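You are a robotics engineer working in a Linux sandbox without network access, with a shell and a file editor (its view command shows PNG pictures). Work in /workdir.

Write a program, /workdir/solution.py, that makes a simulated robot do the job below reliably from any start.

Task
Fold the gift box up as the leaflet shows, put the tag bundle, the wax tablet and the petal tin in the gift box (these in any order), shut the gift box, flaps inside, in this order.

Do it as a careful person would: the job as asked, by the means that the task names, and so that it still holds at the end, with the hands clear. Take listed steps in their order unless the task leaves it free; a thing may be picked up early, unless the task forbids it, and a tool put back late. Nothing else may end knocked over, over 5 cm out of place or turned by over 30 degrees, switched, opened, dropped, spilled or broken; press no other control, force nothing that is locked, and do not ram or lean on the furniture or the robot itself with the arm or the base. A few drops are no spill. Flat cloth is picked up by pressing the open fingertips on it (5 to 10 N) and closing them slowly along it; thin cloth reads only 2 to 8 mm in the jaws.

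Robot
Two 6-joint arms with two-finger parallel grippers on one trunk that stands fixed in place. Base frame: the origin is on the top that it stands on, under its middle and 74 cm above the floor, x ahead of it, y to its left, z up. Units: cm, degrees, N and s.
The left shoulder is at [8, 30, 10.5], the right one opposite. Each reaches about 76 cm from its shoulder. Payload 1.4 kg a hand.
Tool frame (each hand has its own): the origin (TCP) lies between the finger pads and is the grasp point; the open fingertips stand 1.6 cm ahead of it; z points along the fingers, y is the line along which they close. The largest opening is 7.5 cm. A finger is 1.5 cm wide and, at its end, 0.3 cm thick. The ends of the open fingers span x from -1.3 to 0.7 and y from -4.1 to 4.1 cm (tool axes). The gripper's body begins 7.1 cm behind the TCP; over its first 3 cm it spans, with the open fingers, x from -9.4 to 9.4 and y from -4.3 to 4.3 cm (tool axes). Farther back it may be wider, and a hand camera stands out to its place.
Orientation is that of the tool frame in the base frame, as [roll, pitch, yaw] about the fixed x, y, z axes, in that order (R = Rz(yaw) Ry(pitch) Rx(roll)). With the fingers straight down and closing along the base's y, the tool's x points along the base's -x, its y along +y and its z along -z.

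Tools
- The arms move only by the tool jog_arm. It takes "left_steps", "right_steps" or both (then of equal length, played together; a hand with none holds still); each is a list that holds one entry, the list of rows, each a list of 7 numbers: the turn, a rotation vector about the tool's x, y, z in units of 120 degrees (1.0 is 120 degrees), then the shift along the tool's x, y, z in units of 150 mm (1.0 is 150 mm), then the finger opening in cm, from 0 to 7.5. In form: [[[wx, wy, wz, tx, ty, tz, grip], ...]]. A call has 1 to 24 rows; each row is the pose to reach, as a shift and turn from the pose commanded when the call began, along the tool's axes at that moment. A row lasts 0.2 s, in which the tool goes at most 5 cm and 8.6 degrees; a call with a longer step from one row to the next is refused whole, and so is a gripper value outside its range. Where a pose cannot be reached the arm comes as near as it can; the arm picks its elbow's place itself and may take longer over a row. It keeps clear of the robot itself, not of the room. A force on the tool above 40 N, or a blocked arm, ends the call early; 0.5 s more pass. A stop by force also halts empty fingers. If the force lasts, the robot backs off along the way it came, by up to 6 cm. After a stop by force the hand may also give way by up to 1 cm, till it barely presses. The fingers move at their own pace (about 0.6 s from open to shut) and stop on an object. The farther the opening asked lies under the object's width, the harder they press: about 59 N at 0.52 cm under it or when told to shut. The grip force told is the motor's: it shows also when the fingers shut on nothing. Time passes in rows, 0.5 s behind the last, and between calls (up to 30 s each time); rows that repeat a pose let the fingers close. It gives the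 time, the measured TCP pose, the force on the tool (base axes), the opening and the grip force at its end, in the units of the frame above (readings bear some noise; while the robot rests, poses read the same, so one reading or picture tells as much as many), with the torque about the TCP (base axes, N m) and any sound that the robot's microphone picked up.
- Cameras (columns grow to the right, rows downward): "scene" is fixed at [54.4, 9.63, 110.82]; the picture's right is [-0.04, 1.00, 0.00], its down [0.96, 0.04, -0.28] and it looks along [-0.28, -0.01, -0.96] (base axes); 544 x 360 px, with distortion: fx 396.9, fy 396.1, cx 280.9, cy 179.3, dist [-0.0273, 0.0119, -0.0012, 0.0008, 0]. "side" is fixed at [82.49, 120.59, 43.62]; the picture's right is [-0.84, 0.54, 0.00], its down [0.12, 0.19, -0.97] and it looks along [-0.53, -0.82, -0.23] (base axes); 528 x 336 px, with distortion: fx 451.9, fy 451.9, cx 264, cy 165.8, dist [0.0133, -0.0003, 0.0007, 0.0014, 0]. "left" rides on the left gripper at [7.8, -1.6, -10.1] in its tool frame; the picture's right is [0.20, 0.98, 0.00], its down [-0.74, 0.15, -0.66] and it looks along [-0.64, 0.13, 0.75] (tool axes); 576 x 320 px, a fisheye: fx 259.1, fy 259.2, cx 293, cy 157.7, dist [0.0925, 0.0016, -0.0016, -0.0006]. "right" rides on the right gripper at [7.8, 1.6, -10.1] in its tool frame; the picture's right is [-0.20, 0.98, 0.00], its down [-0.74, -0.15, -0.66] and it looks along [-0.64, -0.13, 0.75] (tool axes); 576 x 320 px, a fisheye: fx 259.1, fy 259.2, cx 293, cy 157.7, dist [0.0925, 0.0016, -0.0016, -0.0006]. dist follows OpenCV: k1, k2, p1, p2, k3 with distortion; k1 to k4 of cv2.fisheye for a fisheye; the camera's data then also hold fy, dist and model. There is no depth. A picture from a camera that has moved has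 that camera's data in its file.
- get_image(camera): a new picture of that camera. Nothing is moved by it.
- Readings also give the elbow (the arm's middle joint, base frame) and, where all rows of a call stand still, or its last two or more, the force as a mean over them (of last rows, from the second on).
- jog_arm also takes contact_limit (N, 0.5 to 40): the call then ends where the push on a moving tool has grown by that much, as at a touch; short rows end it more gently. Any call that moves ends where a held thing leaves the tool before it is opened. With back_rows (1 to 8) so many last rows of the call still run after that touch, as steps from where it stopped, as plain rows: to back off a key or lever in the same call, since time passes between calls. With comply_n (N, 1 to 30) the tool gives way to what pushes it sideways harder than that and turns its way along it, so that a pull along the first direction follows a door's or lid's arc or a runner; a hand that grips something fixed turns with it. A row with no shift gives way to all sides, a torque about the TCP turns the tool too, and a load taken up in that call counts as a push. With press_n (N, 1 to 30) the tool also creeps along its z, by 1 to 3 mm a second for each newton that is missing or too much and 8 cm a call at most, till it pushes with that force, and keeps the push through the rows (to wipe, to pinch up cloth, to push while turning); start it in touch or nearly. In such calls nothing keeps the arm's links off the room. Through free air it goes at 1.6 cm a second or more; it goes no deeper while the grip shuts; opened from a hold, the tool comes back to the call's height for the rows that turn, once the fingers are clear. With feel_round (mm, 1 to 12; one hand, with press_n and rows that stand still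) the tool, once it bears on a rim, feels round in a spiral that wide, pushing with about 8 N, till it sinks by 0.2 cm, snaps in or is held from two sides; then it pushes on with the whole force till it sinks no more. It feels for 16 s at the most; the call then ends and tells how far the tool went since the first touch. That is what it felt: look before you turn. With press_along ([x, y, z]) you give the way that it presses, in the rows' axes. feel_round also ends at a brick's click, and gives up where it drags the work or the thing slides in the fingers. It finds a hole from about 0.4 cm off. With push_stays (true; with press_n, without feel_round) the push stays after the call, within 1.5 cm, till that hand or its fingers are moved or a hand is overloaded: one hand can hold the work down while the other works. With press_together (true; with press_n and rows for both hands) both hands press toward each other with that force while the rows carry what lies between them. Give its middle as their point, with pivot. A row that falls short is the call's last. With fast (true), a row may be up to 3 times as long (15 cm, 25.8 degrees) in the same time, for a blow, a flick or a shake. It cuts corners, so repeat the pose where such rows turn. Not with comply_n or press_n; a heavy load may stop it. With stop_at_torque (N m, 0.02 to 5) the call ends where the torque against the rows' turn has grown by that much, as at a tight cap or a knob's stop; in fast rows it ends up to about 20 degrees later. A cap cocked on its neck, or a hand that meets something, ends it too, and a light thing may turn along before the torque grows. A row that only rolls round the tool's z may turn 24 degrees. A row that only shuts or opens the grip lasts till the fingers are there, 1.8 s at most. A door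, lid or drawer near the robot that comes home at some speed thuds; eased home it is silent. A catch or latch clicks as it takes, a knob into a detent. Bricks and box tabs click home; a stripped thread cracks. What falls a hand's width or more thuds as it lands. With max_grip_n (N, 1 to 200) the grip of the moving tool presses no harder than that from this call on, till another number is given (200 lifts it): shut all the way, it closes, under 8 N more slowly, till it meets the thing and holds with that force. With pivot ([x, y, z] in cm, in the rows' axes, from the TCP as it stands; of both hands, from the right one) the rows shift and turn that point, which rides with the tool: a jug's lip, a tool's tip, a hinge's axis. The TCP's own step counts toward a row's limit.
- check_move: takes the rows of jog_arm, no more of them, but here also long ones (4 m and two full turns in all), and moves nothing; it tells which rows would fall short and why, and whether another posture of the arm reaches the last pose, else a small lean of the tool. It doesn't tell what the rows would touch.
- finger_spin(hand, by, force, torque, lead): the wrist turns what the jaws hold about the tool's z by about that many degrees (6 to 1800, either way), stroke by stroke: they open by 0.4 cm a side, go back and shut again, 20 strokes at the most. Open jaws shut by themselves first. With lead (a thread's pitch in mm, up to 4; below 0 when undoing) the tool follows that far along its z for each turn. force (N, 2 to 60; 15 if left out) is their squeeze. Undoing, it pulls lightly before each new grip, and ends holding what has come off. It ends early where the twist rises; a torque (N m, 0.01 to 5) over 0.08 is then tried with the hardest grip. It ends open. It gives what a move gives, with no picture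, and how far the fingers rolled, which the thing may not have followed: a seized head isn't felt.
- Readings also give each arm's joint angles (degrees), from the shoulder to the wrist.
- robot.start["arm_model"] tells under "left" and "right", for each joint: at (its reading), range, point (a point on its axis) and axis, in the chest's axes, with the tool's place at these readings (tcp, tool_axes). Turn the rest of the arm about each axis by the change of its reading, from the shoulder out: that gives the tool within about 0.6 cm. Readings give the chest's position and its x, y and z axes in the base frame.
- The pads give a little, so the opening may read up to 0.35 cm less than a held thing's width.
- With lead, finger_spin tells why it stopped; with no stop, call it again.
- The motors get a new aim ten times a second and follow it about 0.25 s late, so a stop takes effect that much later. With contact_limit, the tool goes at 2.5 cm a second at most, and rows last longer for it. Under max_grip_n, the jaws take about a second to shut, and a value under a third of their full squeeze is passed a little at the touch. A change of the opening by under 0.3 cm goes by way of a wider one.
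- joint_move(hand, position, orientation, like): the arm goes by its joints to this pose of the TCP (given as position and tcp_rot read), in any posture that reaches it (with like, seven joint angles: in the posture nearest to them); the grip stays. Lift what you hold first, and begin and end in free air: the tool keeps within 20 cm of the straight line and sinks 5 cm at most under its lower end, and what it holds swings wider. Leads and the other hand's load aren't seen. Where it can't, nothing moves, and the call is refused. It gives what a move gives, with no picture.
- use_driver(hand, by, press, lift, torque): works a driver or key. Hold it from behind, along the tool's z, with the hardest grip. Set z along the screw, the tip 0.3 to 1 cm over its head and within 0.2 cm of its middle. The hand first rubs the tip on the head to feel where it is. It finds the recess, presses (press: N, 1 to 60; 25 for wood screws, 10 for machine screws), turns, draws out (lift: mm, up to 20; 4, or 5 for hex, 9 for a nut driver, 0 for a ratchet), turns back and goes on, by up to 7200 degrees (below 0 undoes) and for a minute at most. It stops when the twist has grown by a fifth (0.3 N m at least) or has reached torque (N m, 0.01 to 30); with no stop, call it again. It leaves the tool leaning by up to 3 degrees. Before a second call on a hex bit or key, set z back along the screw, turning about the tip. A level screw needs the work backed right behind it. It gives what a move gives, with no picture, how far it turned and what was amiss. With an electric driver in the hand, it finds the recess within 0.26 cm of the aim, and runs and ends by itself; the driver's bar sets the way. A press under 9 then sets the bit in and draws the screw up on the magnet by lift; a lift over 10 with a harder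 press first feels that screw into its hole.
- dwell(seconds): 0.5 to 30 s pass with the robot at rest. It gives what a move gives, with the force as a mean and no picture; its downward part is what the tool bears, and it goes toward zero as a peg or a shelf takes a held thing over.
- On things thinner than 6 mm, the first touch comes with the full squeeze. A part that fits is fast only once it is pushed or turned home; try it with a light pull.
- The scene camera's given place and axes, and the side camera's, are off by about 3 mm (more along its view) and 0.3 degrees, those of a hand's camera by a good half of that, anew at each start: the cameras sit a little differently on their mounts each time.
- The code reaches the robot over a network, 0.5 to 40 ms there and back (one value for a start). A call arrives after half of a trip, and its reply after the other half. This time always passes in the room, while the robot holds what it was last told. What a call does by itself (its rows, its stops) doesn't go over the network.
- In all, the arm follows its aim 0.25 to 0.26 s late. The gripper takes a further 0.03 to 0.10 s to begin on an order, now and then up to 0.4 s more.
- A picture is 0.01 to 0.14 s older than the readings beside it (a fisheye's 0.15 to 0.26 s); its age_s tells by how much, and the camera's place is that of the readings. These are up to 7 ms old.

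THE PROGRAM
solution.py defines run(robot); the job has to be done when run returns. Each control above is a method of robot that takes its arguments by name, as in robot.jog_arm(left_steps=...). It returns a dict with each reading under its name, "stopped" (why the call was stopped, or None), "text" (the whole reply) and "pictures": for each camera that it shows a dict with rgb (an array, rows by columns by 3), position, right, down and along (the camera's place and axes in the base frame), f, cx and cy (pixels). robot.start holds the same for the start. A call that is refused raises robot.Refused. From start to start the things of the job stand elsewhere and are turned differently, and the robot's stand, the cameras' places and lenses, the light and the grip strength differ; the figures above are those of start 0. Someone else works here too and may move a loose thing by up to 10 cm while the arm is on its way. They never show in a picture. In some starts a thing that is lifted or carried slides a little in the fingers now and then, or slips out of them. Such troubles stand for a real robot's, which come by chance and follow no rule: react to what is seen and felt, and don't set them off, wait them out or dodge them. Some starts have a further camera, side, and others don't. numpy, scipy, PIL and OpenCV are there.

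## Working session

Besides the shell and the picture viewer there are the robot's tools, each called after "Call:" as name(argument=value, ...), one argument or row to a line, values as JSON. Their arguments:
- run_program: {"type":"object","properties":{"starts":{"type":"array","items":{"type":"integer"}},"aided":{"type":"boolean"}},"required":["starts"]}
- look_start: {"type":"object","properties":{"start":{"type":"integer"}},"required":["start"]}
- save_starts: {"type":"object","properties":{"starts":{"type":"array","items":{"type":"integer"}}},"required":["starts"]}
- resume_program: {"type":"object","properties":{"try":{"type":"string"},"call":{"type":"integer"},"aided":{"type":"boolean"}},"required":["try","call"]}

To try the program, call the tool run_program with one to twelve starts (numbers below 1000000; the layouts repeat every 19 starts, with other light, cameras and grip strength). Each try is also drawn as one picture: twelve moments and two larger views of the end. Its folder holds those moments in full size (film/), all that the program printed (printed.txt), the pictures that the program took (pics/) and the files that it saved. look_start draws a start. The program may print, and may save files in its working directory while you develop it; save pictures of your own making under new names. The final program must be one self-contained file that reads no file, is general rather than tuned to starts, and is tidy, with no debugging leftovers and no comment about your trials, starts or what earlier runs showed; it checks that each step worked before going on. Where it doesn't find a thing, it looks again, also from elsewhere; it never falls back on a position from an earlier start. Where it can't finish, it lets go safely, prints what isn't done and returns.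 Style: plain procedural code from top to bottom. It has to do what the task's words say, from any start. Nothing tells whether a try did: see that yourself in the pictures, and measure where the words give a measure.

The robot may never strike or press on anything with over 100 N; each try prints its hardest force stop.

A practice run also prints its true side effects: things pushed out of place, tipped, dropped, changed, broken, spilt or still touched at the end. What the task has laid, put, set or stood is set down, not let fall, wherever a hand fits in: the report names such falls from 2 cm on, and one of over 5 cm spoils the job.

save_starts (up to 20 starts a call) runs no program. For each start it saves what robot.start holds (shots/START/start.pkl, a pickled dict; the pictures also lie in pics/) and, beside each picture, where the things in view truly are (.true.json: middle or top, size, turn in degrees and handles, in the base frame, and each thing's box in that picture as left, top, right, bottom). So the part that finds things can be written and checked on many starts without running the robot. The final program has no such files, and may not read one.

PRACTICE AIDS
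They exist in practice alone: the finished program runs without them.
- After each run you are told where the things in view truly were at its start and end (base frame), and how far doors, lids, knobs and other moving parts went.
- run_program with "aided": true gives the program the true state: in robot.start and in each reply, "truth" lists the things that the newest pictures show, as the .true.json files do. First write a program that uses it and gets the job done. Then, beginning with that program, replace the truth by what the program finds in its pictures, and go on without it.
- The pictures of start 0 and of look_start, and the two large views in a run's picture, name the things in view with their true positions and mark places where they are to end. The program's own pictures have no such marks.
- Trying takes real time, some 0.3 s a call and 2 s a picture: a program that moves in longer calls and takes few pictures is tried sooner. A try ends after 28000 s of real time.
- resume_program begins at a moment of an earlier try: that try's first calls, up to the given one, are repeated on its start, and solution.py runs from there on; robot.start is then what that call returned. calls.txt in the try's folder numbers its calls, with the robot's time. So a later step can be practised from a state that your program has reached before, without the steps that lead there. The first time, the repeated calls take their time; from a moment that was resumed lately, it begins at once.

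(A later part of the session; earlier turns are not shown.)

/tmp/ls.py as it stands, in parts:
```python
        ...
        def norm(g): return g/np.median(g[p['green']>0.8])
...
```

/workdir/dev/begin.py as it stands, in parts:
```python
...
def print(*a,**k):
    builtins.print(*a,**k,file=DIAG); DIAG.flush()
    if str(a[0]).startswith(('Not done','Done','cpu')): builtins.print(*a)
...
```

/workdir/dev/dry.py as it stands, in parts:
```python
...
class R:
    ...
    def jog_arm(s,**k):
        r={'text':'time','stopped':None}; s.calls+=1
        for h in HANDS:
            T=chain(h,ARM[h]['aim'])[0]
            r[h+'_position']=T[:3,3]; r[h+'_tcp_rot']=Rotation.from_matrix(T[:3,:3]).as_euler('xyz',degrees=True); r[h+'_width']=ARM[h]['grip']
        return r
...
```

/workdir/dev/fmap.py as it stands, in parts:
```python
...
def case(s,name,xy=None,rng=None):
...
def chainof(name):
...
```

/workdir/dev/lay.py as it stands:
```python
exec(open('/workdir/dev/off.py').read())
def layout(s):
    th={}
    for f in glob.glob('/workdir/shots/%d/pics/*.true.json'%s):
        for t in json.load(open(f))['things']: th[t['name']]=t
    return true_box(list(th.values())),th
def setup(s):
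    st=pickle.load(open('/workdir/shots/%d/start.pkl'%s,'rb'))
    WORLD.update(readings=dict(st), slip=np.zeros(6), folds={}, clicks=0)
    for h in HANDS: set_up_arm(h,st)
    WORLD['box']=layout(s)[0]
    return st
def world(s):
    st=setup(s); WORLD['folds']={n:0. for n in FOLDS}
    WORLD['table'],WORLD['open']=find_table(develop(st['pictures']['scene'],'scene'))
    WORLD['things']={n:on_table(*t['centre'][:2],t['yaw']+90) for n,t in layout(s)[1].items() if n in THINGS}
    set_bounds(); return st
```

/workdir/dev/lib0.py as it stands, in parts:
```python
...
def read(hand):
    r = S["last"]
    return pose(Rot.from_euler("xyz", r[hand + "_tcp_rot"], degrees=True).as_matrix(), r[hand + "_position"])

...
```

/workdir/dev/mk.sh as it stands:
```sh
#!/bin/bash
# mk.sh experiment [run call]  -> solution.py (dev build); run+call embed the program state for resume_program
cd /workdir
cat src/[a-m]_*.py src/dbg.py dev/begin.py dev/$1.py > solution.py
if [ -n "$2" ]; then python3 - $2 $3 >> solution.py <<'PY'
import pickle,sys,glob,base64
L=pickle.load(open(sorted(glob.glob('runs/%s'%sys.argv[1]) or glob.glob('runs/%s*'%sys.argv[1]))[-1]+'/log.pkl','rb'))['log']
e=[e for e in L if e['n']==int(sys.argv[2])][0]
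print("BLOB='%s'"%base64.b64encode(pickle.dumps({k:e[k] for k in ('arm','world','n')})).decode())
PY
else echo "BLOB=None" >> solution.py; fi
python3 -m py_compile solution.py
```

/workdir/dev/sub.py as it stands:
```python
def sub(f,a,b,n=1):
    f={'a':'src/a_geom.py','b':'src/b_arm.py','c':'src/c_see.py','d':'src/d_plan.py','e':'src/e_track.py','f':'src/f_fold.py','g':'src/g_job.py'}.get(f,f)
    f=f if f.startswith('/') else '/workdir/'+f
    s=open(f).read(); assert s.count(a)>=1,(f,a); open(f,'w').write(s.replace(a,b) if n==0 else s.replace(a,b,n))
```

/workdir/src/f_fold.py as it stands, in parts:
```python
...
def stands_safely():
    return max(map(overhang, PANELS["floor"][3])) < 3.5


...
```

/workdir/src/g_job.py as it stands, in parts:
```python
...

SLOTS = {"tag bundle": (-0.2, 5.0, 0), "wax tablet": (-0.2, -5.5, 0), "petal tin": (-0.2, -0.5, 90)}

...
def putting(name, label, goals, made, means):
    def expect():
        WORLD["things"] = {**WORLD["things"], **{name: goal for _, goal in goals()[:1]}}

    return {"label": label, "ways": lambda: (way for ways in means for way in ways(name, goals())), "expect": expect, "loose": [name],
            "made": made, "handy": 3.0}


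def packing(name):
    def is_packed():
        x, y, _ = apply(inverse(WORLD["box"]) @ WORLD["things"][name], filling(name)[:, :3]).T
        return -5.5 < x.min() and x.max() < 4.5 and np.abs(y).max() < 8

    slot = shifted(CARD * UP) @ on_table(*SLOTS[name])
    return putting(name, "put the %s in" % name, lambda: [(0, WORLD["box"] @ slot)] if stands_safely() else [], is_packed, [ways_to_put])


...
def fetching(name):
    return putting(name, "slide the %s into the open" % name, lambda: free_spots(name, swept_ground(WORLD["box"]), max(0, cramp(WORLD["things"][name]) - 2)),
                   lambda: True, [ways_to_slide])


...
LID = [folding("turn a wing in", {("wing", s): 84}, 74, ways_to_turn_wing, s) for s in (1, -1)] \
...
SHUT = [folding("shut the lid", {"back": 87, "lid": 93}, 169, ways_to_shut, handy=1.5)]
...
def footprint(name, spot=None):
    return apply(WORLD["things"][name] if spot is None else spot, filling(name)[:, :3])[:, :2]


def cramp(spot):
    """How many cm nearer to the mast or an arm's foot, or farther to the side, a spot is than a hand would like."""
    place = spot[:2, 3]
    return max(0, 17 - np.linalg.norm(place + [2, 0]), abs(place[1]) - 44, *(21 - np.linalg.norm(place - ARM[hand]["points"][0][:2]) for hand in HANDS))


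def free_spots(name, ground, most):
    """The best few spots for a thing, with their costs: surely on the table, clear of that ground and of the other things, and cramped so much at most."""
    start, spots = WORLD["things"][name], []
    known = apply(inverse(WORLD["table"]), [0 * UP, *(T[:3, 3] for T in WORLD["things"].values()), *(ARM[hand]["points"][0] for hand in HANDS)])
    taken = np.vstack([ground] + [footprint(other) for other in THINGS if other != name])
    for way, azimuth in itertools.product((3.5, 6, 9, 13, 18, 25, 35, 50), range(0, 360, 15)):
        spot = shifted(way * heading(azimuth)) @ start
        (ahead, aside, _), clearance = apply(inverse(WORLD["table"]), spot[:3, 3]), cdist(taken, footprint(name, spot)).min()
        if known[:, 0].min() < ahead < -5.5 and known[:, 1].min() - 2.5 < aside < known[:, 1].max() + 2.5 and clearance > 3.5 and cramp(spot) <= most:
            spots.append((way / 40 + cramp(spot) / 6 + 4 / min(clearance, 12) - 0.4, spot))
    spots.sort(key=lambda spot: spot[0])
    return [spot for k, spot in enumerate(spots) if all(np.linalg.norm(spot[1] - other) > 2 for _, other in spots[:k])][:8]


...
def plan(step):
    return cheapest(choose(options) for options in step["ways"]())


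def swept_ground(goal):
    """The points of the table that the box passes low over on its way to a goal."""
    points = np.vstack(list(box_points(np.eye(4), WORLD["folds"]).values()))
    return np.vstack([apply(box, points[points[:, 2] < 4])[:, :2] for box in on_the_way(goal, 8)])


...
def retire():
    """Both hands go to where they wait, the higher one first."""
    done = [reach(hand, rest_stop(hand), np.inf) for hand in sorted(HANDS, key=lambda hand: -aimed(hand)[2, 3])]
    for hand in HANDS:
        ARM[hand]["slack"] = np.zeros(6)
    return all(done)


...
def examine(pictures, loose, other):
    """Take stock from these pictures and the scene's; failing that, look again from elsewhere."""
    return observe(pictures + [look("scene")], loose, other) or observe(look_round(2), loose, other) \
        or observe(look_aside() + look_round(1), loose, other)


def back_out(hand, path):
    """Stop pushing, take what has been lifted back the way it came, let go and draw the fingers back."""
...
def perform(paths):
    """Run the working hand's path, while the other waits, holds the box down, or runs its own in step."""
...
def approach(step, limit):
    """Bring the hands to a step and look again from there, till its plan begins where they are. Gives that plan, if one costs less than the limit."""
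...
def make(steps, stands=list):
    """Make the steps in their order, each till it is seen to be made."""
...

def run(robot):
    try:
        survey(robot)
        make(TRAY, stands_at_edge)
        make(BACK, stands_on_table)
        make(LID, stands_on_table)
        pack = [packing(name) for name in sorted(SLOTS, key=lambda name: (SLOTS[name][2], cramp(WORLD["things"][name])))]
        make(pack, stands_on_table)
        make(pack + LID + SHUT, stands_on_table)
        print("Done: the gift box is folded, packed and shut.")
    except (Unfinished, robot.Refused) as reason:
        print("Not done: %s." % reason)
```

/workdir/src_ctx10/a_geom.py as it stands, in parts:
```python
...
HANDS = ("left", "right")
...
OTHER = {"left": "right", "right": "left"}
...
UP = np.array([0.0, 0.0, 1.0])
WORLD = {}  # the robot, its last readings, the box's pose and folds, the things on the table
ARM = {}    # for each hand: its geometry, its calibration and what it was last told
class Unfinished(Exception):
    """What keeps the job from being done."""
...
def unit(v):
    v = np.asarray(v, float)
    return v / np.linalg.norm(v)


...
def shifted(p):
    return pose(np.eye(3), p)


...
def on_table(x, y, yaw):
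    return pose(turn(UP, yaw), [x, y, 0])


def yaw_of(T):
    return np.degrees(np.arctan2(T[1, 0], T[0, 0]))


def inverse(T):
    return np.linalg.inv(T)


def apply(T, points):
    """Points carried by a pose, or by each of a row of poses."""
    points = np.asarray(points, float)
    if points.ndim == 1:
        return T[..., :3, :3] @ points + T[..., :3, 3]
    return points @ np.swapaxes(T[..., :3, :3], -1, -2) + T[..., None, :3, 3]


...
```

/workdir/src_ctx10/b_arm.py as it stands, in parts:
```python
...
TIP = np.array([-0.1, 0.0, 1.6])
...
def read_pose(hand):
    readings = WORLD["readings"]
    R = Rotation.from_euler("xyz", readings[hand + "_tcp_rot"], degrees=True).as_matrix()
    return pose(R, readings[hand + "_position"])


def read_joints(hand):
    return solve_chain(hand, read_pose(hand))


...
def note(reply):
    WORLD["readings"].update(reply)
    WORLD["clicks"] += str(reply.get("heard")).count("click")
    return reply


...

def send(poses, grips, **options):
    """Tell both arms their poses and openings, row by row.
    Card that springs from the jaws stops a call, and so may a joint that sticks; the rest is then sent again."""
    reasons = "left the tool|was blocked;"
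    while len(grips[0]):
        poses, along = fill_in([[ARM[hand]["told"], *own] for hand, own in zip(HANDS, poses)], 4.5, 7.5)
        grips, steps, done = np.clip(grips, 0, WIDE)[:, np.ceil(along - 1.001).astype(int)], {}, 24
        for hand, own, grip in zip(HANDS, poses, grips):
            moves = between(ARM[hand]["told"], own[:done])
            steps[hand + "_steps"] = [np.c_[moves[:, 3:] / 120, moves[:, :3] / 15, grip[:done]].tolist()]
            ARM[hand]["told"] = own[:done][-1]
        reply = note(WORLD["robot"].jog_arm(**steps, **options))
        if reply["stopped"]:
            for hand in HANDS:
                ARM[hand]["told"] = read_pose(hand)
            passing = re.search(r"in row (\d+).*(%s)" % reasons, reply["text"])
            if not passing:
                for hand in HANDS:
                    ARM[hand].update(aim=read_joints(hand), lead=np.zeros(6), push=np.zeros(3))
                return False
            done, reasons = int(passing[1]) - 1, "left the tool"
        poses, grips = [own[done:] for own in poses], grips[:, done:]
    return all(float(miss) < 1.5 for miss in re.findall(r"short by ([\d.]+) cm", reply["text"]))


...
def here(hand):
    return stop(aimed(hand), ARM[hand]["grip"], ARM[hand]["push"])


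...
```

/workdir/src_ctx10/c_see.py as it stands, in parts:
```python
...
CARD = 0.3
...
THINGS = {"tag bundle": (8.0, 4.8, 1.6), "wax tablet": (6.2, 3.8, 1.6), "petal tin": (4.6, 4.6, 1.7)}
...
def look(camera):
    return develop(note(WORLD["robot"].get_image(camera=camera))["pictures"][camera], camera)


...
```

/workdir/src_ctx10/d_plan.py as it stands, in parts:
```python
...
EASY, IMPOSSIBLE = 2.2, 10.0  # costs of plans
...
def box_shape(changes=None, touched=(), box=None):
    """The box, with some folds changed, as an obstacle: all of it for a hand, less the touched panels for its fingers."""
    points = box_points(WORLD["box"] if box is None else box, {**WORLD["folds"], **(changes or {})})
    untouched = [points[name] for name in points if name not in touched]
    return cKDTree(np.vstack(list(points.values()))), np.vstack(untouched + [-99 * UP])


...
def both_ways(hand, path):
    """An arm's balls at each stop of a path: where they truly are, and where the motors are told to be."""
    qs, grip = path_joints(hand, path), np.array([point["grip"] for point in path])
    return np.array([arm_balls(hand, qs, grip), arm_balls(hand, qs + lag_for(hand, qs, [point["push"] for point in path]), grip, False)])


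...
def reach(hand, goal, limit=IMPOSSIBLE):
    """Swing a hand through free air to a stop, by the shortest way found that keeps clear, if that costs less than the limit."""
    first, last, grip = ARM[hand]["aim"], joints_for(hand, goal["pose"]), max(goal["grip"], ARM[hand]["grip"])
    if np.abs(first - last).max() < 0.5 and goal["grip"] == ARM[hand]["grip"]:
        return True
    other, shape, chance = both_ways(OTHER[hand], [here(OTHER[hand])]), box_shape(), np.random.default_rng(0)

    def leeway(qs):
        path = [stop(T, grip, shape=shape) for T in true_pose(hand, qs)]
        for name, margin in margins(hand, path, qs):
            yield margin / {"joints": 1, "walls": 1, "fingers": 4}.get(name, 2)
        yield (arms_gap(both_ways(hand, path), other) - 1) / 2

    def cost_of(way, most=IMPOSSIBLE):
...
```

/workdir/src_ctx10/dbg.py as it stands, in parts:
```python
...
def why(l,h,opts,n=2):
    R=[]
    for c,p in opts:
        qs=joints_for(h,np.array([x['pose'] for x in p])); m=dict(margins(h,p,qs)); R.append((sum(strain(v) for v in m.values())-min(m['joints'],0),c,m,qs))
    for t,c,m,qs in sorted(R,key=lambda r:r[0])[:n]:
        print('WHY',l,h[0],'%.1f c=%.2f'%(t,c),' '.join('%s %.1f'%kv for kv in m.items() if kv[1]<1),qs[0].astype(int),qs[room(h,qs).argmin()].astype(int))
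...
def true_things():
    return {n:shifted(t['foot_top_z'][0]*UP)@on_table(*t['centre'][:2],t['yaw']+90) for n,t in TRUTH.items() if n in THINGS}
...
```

```bash
cd /workdir; export OMP_NUM_THREADS=1 OPENBLAS_NUM_THREADS=1; cat > dev/fwhy.py <<'E'
exec(open('/workdir/dev/fmap.py').read().split("if __name__")[0])
CASES=[(6,'wax',21.08,-43.58),(2,'wax',-.92,-16.78),(2,'wax',-6.17,-15.3),(2,'wax',-3.75,-6.56),(5,'tag',3.45,-19.18),(5,'tag',8.39,-20.28),(5,'tag',-1.28,-9.1),(7,'tag',5,-42.95),(10,'wax',-3.24,-42.9),(11,'tag',15.76,-26.91),(13,'tag',7.2,-53.48),(13,'tag',-.18,-46.71),(17,'wax',12.21,-47.13)]
def why1(step):
    o=next(step['ways']()); h=next(iter(o)); o=list(o[h])
    if not o: print('   no options'); return
    why(step['label'][:5],h,o,1)
for s,n,x,y in CASES[int(sys.argv[1])::2]:
    name=[k for k in THINGS if k[:3]==n][0]; case(s,name,(x,y)); ok,out=chainof(name)
    print(s,n,x,y,'OK' if ok else 'BAD',np.round(out,1),'->',WORLD['things'][name][:2,3],[T[:2,3].round().tolist() for k,T in WORLD['things'].items() if k!=name and T[1,3]<0],np.round(WORLD['bounds'][:2]))
    if not ok: why1(packing(name)); why1(fetching(name))
E
(python3 dev/fwhy.py 0 > /tmp/f1.txt 2>&1 &); python3 dev/fwhy.py 1 > /tmp/f2.txt 2>&1; sleep 15; cat /tmp/f[12].txt | cut -c1-150
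```

```text
6 wax 21.08 -43.58 BAD [inf inf] -> [ 21.08 -43.58] [[24.0, -36.0]] [-38. -61.]
WHY put t r 15.1 c=0.31 itself 0.4 things -0.0 fingers 0.4 load 0.5 [-42 -19 130  55  84 -20] [ 60 -10 120  57  82 -28]
WHY slide r 53.5 c=2.83 palm -1.2 fingers -2.3 load -1.4 [-30  -8 123  75  88 -98] [-30  -8 123  75  88 -98]
2 wax -6.17 -15.3 BAD [inf inf] -> [ -6.17 -15.3 ] [] [-44. -39.]
WHY put t r 32.6 c=0.31 walls -1.8 itself -0.5 fingers 0.4 [128 -21 131  58  81 -34] [128 -21 131  58  81 -34]
   no options
5 tag 3.45 -19.18 BAD [inf 3.1 inf inf] -> [  0.45 -13.98] [] [-44. -39.]
WHY put t r 30.5 c=0.07 walls 1.0 itself -1.4 palm 0.9 fingers -0.3 [109 -12 126  66  89  -3] [ 49  14  95  69  90 -40]
WHY slide r 35.7 c=1.39 itself -2.2 palm 0.9 load -0.6 [130 -12 128  71 119  57] [130 -12 128  71 119  57]
5 tag -1.28 -9.1 BAD [inf 1.8 inf inf] -> [ -1.28 -12.6 ] [] [-44. -39.]
WHY put t r 36.3 c=0.08 itself -2.3 palm 0.9 fingers -0.3 [112  -7 122  65  89   0] [ 49  14  95  69  90 -40]
WHY slide r 38.6 c=1.25 joints 0.2 itself -1.4 palm 0.4 load -2.1 [100  -9 124  65  79  17] [78 42 57 84 80 -4]
10 wax -3.24 -42.9 BAD [inf 0.9 inf inf] -> [ -2.33 -46.28] [[13.0, -56.0]] [-43. -70.]
WHY put t r 14.7 c=0.05 palm 0.8 fingers -0.3 load 0.8 [-117   -9  123   65   89    2] [ 65   2 110  68  90 -24]
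   no options
13 tag 7.2 -53.48 BAD [inf 1.9 inf inf] -> [  0.84 -47.12] [[19.0, -43.0]] [-39. -58.]
WHY put t r 18.1 c=0.83 joints 0.6 walls -1.2 itself 0.6 fingers 0.2 load 0.5 [-90 -14 127  77 118 110] [-90 -14 127  77 118 110]
WHY slide r 13.7 c=2.34 itself -0.0 [-78 -19 133  73  97 -96] [-78 -19 133  73  97 -96]
17 wax 12.21 -47.13 BAD [inf inf] -> [ 12.21 -47.13] [[19.0, -43.0]] [-39. -69.]
WHY put t r 15.6 c=0.04 itself 0.9 things 0.5 palm 0.8 fingers -0.3 load 0.5 [-69  -9 123  65  90  -3] [ 65   2 110  68  90 -24]
   no options
2 wax -0.92 -16.78 BAD [inf 1.4 inf inf] -> [ -0.01 -13.4 ] [] [-44. -39.]
WHY put t r 33.5 c=0.04 walls 0.6 itself -1.9 palm 0.8 fingers -0.3 [119 -13 127  66  89 -44] [ 65   2 110  68  89 -24]
WHY slide r 35.4 c=1.94 itself -2.3 load -0.4 [128 -10 126  69 119  54] [128 -10 126  69 119  54]
2 wax -3.75 -6.56 BAD [ inf  2.1 16.4  inf] -> [ -2.2  -12.36] [] [-44. -39.]
WHY put t r 33.8 c=0.63 walls -5.8 itself 0.8 fingers 0.2 [101 -27 136  57  63 -59] [101 -24 148  41  63 -59]
WHY slide r 36.4 c=2.03 walls 0.4 itself -1.6 palm 0.2 load -1.7 [101 -13 126  60  81  26] [78 37 65 75 80  4]
5 tag 8.39 -20.28 BAD [inf 4.9 inf inf] -> [  6.06 -11.59] [] [-44. -39.]
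WHY put t r 27.5 c=0.04 itself -0.3 palm 0.9 fingers -0.3 [ 94  -9 123  66  90 -18] [ 49  14  95  69  90 -40]
   no options
7 tag 5 -42.95 BAD [inf 2.4 inf inf] -> [  2.53 -45.42] [[18.0, -39.0]] [-43. -61.]
WHY put t r 14.8 c=0.51 itself -0.4 fingers 0.4 load 0.8 [-100  -26  133   70  104   79] [-100  -26  133   70  104   79]
   no options
11 tag 15.76 -26.91 BAD [inf 2.8 inf 1.1 inf inf] -> [ 26.03 -33.88] [[26.0, -22.0]] [-39. -39.]
WHY put t r 33.3 c=0.34 walls -5.7 fingers 0.4 [-12 -15 127  64  75 -73] [-12 -15 127  64  75 -73]
WHY slide r 60.3 c=2.25 walls 0.2 itself 0.0 palm -0.9 fingers -1.9 load -2.5 [-12 -32 139  49  70 -37] [-12 -29 149  36  70 -37]
13 tag -0.18 -46.71 BAD [inf inf] -> [ -0.18 -46.71] [[19.0, -43.0]] [-39. -58.]
WHY put t r 16.8 c=0.82 walls -0.8 itself 0.6 fingers 0.2 load 0.5 [-93 -15 128  76 118 107] [-93 -13 135  67 118 107]
WHY slide r 14.6 c=2.55 joints 0.8 walls -0.5 [-72  -8 130  77 106 -83] [ 11  16 103  79  73  -6]
```

```bash
cd /workdir; python3 - <<'E'
import cv2,glob,numpy as np
ims=[cv2.resize(cv2.imread(glob.glob('shots/%d/pics/*scene.png'%s)[0]),(450,300)) for s in (2,5,11,13,17,10)]
cv2.imwrite('v/a.png',np.vstack([np.hstack(ims[:3]),np.hstack(ims[3:])]))
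E
grep -n -A32 'def find_table' src/c_see.py
```

```text
336:def find_table(picture):
337-    """The table's front edge as a frame whose x points off the table, and whether floor is seen beyond each of its sides."""
338-    grid = np.arange(-80, 80.01, 0.25)
339-    colour = from_above(picture, picture["smooth"], np.eye(4), grid, grid)
340-    card = from_above(picture, picture["green"], np.eye(4), grid, grid) > 0.2
341-    tint = (colour[..., 0] - colour[..., 2]) / (colour[..., 0] + colour[..., 2] + 10)
342-    around = (cv2.dilate(np.uint8(card), np.ones((41, 41))) > 0) & ~card
343-    usable = cv2.erode(~card * from_above(picture, picture["clear"], np.eye(4), grid, grid), np.ones((3, 3)))
344-    unlike = np.clip((tint - np.median(tint[around])) / 0.16, 0, 1)
345-    maps = np.float32(np.dstack([usable * unlike, usable * (1 - unlike)]))
346-
347-    def turned(yaw):
348-        return cv2.warpAffine(maps, cv2.getRotationMatrix2D((len(grid) // 2,) * 2, float(yaw), 1), maps.shape[:2])
349-
350-    def edge_at(yaw, width):
351-        floor, top = np.moveaxis(turned(yaw), 2, 0)
352-        steps = (top[:, :-2 * width] * floor[:, 2 * width:] - floor[:, :-2 * width] * top[:, 2 * width:]).sum(0)
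353-        steps[grid[width:-width] < max(15, heading(yaw) @ WORLD["box"][:3, 3] - 5)] = 0
354-        return steps.max(), yaw, grid[width + steps.argmax()]
355-
356-    yaw = max(edge_at(yaw_of(WORLD["box"]) + change, 5) for change in range(-60, 61, 2))[1]
357-    _, yaw, distance = max(edge_at(yaw + change, 2) for change in np.arange(-2.5, 2.6, 0.25))
358-    floor = turned(yaw)[:, (grid > distance - 45) & (grid < distance - 3), 0] > 0.8
359-    is_open = {s: floor[s * grid > 25].sum() / 16 > 180 for s in (1, -1)}
360-    distance -= 2.5 * max(0, heading(yaw) @ picture["position"] - distance) / picture["position"][2]
361-    return on_table(*distance * heading(yaw)[:2], yaw), is_open
```

View /workdir/v/a.png

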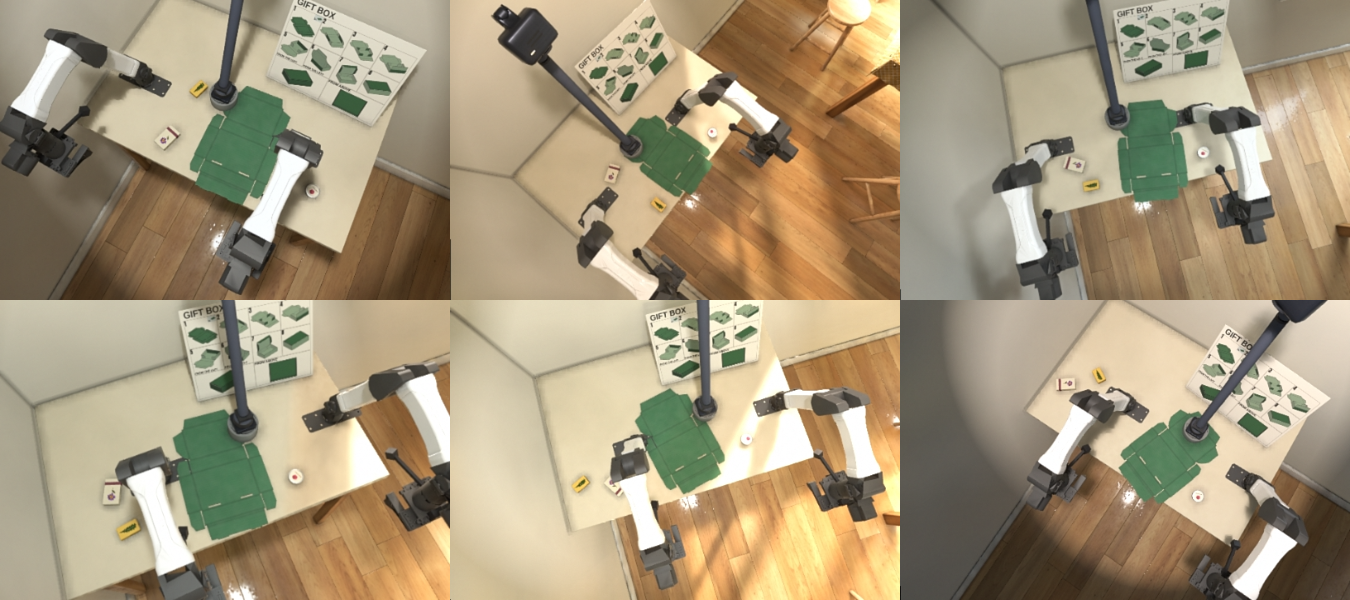

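```bash
cd /workdir; export OMP_NUM_THREADS=1 OPENBLAS_NUM_THREADS=1; cat > /tmp/e.py <<'E'
exec(open('/workdir/dev/sub.py').read())
sub('g','''SLOTS = {"tag bundle": (-0.2, 5.0, 0), "wax tablet": (-0.2, -5.5, 0), "petal tin": (-0.2, -0.5, 90)}''',
'''SLOTS = {"tag bundle": [(-0.2, 5.0, 0), (0.7, 4.6, 0)], "wax tablet": [(-0.2, -5.5, 0), (1.2, -5.3, 0)], "petal tin": [(-0.2, -0.5, 90)]}''')
sub('g','''    slot = shifted(CARD * UP) @ on_table(*SLOTS[name])
    return putting(name, "put the %s in" % name, lambda: [(0, WORLD["box"] @ slot)] if stands_safely() else [], is_packed, [ways_to_put])''',
'''    def slots():
        return [(0.3 * k, WORLD["box"] @ shifted(CARD * UP) @ on_table(*slot)) for k, slot in enumerate(SLOTS[name]) if stands_safely()]

    return putting(name, "put the %s in" % name, slots, is_packed, [ways_to_put])''')
sub('g','''"slide the %s into the open"''','''"get the %s into the open"''')
sub('g','''lambda: True, [ways_to_slide])''','''lambda: True, [ways_to_put, ways_to_slide])''')
sub('g','''    """How many cm nearer to the mast or an arm's foot, or farther to the side, a spot is than a hand would like."""
    place = spot[:2, 3]
    return max(0, 17 - np.linalg.norm(place + [2, 0]), abs(place[1]) - 44, *(21 - np.linalg.norm(place - ARM[hand]["points"][0][:2]) for hand in HANDS))''',
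'''    """How many cm nearer to the mast or an arm's foot, and farther back or aside, a spot is than a hand would like."""
    place = spot[:2, 3]
    near = max(0, 17 - np.linalg.norm(place + [2, 0]), *(21 - np.linalg.norm(place - ARM[hand]["points"][0][:2]) for hand in HANDS))
    return near + max(0, 8 - place[0], abs(place[1]) - 24 - place[0]) / 3''')
sub('g','''cramp(spot) / 6 +''','''cramp(spot) / 4 +''')
E
python3 /tmp/e.py; cat > dev/fdry.py <<'E'
# fdry.py part : real decision logic on moved things, without physics
exec(open('/workdir/dev/fmap.py').read().split("if __name__")[0])
import builtins,time
CASES=[(2,'wax',-.92,-16.78),(2,'wax',-6.17,-15.3),(2,'wax',-3.75,-6.56),(5,'tag',3.45,-19.18),(5,'tag',8.39,-20.28),(5,'tag',-1.28,-9.1),(7,'tag',5,-42.95),(10,'wax',-3.24,-42.9),(11,'tag',15.76,-26.91),(13,'tag',7.2,-53.48),(13,'tag',-.18,-46.71),(17,'wax',12.21,-47.13),(11,'tag',6.4,-21.3),(5,'tag',-4.96,-18.62)]
TR=[]
def print(*a,**k): pass
def attempt(step,limit=IMPOSSIBLE):
    c,p=plan(step)
    if c>=limit: return False
    step['expect'](); path=next(iter(p.values())); loads=[x['load'] for x in path if 'load' in x]
    if loads and not step['label'].startswith('put'):
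        T=loads[-1].copy(); T[2,3]=0; WORLD['things']={**WORLD['things'],path[0]['thing']:T}
        TR.append('%s %s %.1f(%.0f %.0f)'%('lift' if 'lifts' in path[0] else 'slide',path[0]['thing'][:3],c,*T[:2,3]))
    elif loads: TR.append('put %s %.1f'%(path[0]['thing'][:3],c))
    else: TR.append('box(%.0f %.0f %.0f)'%(*WORLD['box'][:2,3],yaw_of(WORLD['box'])))
    return True
def trial(s,name,xy=None,rng=None):
    t=time.time(); T=WORLD['things'][name]; TR.clear()
    try: make([packing(name)],stands_on_table); r='OK '
    except Unfinished: r='BAD'
    if r=='BAD' or len(TR)>2 or len(sys.argv)<3: builtins.print(r,s,name[:3],T[:2,3].round(1),'%.0fs'%(time.time()-t),'; '.join(TR),flush=True)
    else: builtins.print('ok',flush=True)
if len(sys.argv)==2:
  for s,n,x,y in CASES[int(sys.argv[1])::2]:
    name=[k for k in THINGS if k[:3]==n][0]; case(s,name,(x,y)); trial(s,name)
elif len(sys.argv)==3:
  rng=np.random.default_rng(int(sys.argv[1]))
  for k in range(int(sys.argv[2])):
    s=int(rng.integers(19)); name=list(THINGS)[rng.integers(3)]
    T=case(s,name,None,rng); fp=footprint(name)
    if cdist(swept_ground(WORLD['box']),fp).min()<1.5 or np.linalg.norm(fp,axis=1).min()<5.5 or min((np.abs(fp-[6,y])/[4.5,8]).max(1).min() for y in(30,-30))<1 or apply(inverse(WORLD['table']),T[:3,3])[0]>-3 or min(cdist(fp,footprint(o)).min() for o in THINGS if o!=name)<2.5: continue
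    trial(s,name)
E
(timeout 570 python3 dev/fdry.py 0 > /tmp/f1.txt 2>&1 &); timeout 570 python3 dev/fdry.py 1 > /tmp/f2.txt 2>&1; cat /tmp/f[12].txt | cut -c1-220
```

```text
OK  2 wax [ -0.9 -16.8] 6s slide wax 2.4(-0 -13); box(22 -3 -120); put wax 3.7
OK  2 wax [-3.8 -6.6] 9s slide wax 3.2(3 -13); box(21 -8 -90); put wax 3.2
OK  5 tag [  8.4 -20.3] 49s slide tag 5.3(6 -12); slide wax 2.8(19 21); box(22 4 -60); slide tag 1.1(23 -16); put tag 1.6
OK  7 tag [  5. -43.] 19s slide tag 4.3(7 -45); slide tag 2.3(16 -48); put tag 1.6
BAD 11 tag [ 15.8 -26.9] 70s slide tag 3.1(24 -31); lift tag 2.1(26 -34)
BAD 13 tag [ -0.2 -46.7] 33s slide tag 2.9(9 -49); box(19 -9 -105); slide tag 2.2(12 -51); slide tag 1.8(20 -53)
OK  2 wax [ -6.2 -15.3] 3s slide wax 3.1(6 -12); box(21 -8 -90); put wax 3.0
OK  5 tag [  3.4 -19.2] 37s slide tag 3.6(3 -13); slide tag 2.1(6 -11); slide wax 2.8(19 21); box(22 4 -60); slide tag 1.1(24 -16); put tag 1.6
OK  5 tag [-1.3 -9.1] 25s slide tag 2.9(-0 -12); slide wax 0.9(26 18); box(20 0 -40); slide tag 1.9(24 -19); put tag 1.3
OK  10 wax [ -3.2 -42.9] 1s lift wax 2.2(22 -43); put wax 1.6
BAD 13 tag [  7.2 -53.5] 78s slide tag 1.7(25 -53)
OK  17 wax [ 12.2 -47.1] 0s put wax 2.9
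OK  5 tag [ -5.  -18.6] 48s slide tag 2.5(-4 -15); slide tag 2.8(5 -13); slide wax 2.8(19 21); box(22 4 -60); slide tag 1.3(22 -18); put tag 1.8
```

```bash
cd /workdir; export OMP_NUM_THREADS=1 OPENBLAS_NUM_THREADS=1; tail -1 /tmp/f1.txt; cat > /tmp/e.py <<'E'
exec(open('/workdir/dev/sub.py').read())
sub('g','''    """How many cm nearer to the mast or an arm's foot, and farther back or aside, a spot is than a hand would like."""
    place = spot[:2, 3]
''','''    """How many cm nearer to the mast, an arm's foot or a wall, and farther back, a spot is than a hand would like."""
    place, aside, (_, right, left) = spot[:2, 3], (inverse(WORLD["table"]) @ spot)[1, 3], WORLD["bounds"]
''')
sub('g','''    return near + max(0, 8 - place[0], abs(place[1]) - 24 - place[0]) / 3''','''    return near + max(0, right + 13 - aside, aside + 13 - left) + max(0, 8 - place[0], abs(place[1]) - 24 - place[0]) / 3''')
E
python3 /tmp/e.py; sed -i 's/^TR=\[\]/TR=[]; CASES=[CASES[k] for k in eval(os.environ.get("C","range(14)"))]/' dev/fdry.py; export C=8,9,10,12; (timeout 570 python3 dev/fdry.py 0 > /tmp/f1.txt 2>&1) & timeout 570 python3 dev/fdry.py 1 > /tmp/f2.txt 2>&1; wait; cat /tmp/f[12].txt | cut -c1-220
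```

```text
BAD 13 tag [ -0.2 -46.7] 33s slide tag 2.9(9 -49); box(19 -9 -105); slide tag 2.2(12 -51); slide tag 1.8(20 -53)
OK  11 tag [ 15.8 -26.9] 41s slide tag 3.6(18 -24); lift tag 5.4(5 -11); put tag 2.2
OK  13 tag [ -0.2 -46.7] 6s slide tag 3.7(9 -47); put tag 2.9

OK  13 tag [  7.2 -53.5] 128s slide tag 3.7(25 -53); slide pet 1.6(25 21); box(20 7 -120); slide tag 4.6(12 -5); put tag 1.8
BAD 11 tag [  6.4 -21.3] 315s 
```

```bash
cd /workdir; export OMP_NUM_THREADS=1 OPENBLAS_NUM_THREADS=1; cat > /tmp/e.py <<'E'
exec(open('/workdir/dev/sub.py').read())
sub('b','''            ARM[hand]["told"] = own[:done][-1]
        reply = note(WORLD["robot"].jog_arm(**steps, **options))
        if reply["stopped"]:
            for hand in HANDS:
                ARM[hand]["told"] = read_pose(hand)
            passing = re.search(r"in row (\\d+).*(%s)" % reasons, reply["text"])
            if not passing:
                for hand in HANDS:
                    ARM[hand].update(aim=read_joints(hand), lead=np.zeros(6), push=np.zeros(3))
                return False
''','''        try:
            reply = note(WORLD["robot"].jog_arm(**steps, **options))
        except WORLD["robot"].Refused:
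            return halted()
        for hand, own in zip(HANDS, poses):
            ARM[hand]["told"] = read_pose(hand) if reply["stopped"] else own[:done][-1]
        if reply["stopped"]:
            passing = re.search(r"in row (\\d+).*(%s)" % reasons, reply["text"])
            if not passing:
                return halted()
''')
sub('b','''def send(poses''','''def halted():
    """Note that a move has failed, so that the next begins where the arms are."""
    for hand in HANDS:
        ARM[hand].update(aim=read_joints(hand), lead=np.zeros(6), push=np.zeros(3))
    return False


def send(poses''')
sub('d','''    other, shape, chance = both_ways(OTHER[hand], [here(OTHER[hand])]), box_shape(), np.random.default_rng(0)''','''    other, shape = both_ways(OTHER[hand], [here(OTHER[hand])]), box_shape()''')
sub('g','''def run(robot):
''','''def pack():
    """Put the oblong things in, the handier first, or failing that the other, and the tin between them. Gives those steps."""
    oblong = sorted(("tag bundle", "wax tablet"), key=lambda name: cramp(WORLD["things"][name]))
    steps = [packing(name) for name in (*oblong, "petal tin")]
    try:
        make(steps, stands_on_table)
    except Unfinished:
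        make([steps[1], steps[0], steps[2]], stands_on_table)
    return steps


def run(robot):
''')
sub('g','''        pack = [packing(name) for name in sorted(SLOTS, key=lambda name: (SLOTS[name][2], cramp(WORLD["things"][name])))]
        make(pack, stands_on_table)
        make(pack + LID + SHUT, stands_on_table)
''','''        make(pack() + LID + SHUT, stands_on_table)
''')
sub('g','''    except (Unfinished, robot.Refused) as reason:''','''    except Unfinished as reason:''')
E
python3 /tmp/e.py; cat > dev/xs.py <<'E'
def after_survey():
    for rnd in range(2):
      for name in sorted(THINGS,key=lambda n:-cramp(WORLD['things'][n])):
        st=putting(name,"slide "+name,lambda: [s for s in free_spots(name, swept_ground(WORLD["box"]), max(rnd*3, cramp(WORLD["things"][name]) - 2)) if np.linalg.norm((s[1]-WORLD['things'][name])[:3,3])>4*rnd],lambda:True,[ways_to_slide])
        p=approach(st,IMPOSSIBLE)
        if not p: print('SLIDE none',name,WORLD['things'][name][:2,3]); continue
        a=true_things()[name]; path=next(iter(p.values())); g=[x['load'] for x in path if 'load' in x][-1]
        off=apply(inverse(a)@path[1]['pose'],TIP)
        ok=perform(p)
        if not ok: back_out(next(iter(p)),path)
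        WORLD['things']={**WORLD['things'],name:g}; pic=[look(next(iter(p)))]; retire(); examine(pic,[name],WORLD['folds'])
        b=true_things()[name]; z=path[1]['pose'][:3,2]; w=unit((g-a)[:3,3])
        print('SLIDE',name[:3],ok,a[:2,3],'way %.1f'%np.linalg.norm((g-a)[:2,3]),'touch',off[:2].round(1),'lean %.2f %.2f'%(z@w,np.cross(w,z)[2]),'miss %.1f %.1f'%((b-g)[:3,3]@w,np.cross(w,(b-g)[:3,3])[2]),'turn %.0f'%yaw_of(inverse(a)@b),'tilt',TRUTH[name].get('tilt'))
    raise Unfinished('exp')
E
dev/mk.sh xs; unset C; (nohup python3 dev/fdry.py 3 500 > /tmp/f3.txt 2>&1 &)
```

```text
(no output)
```

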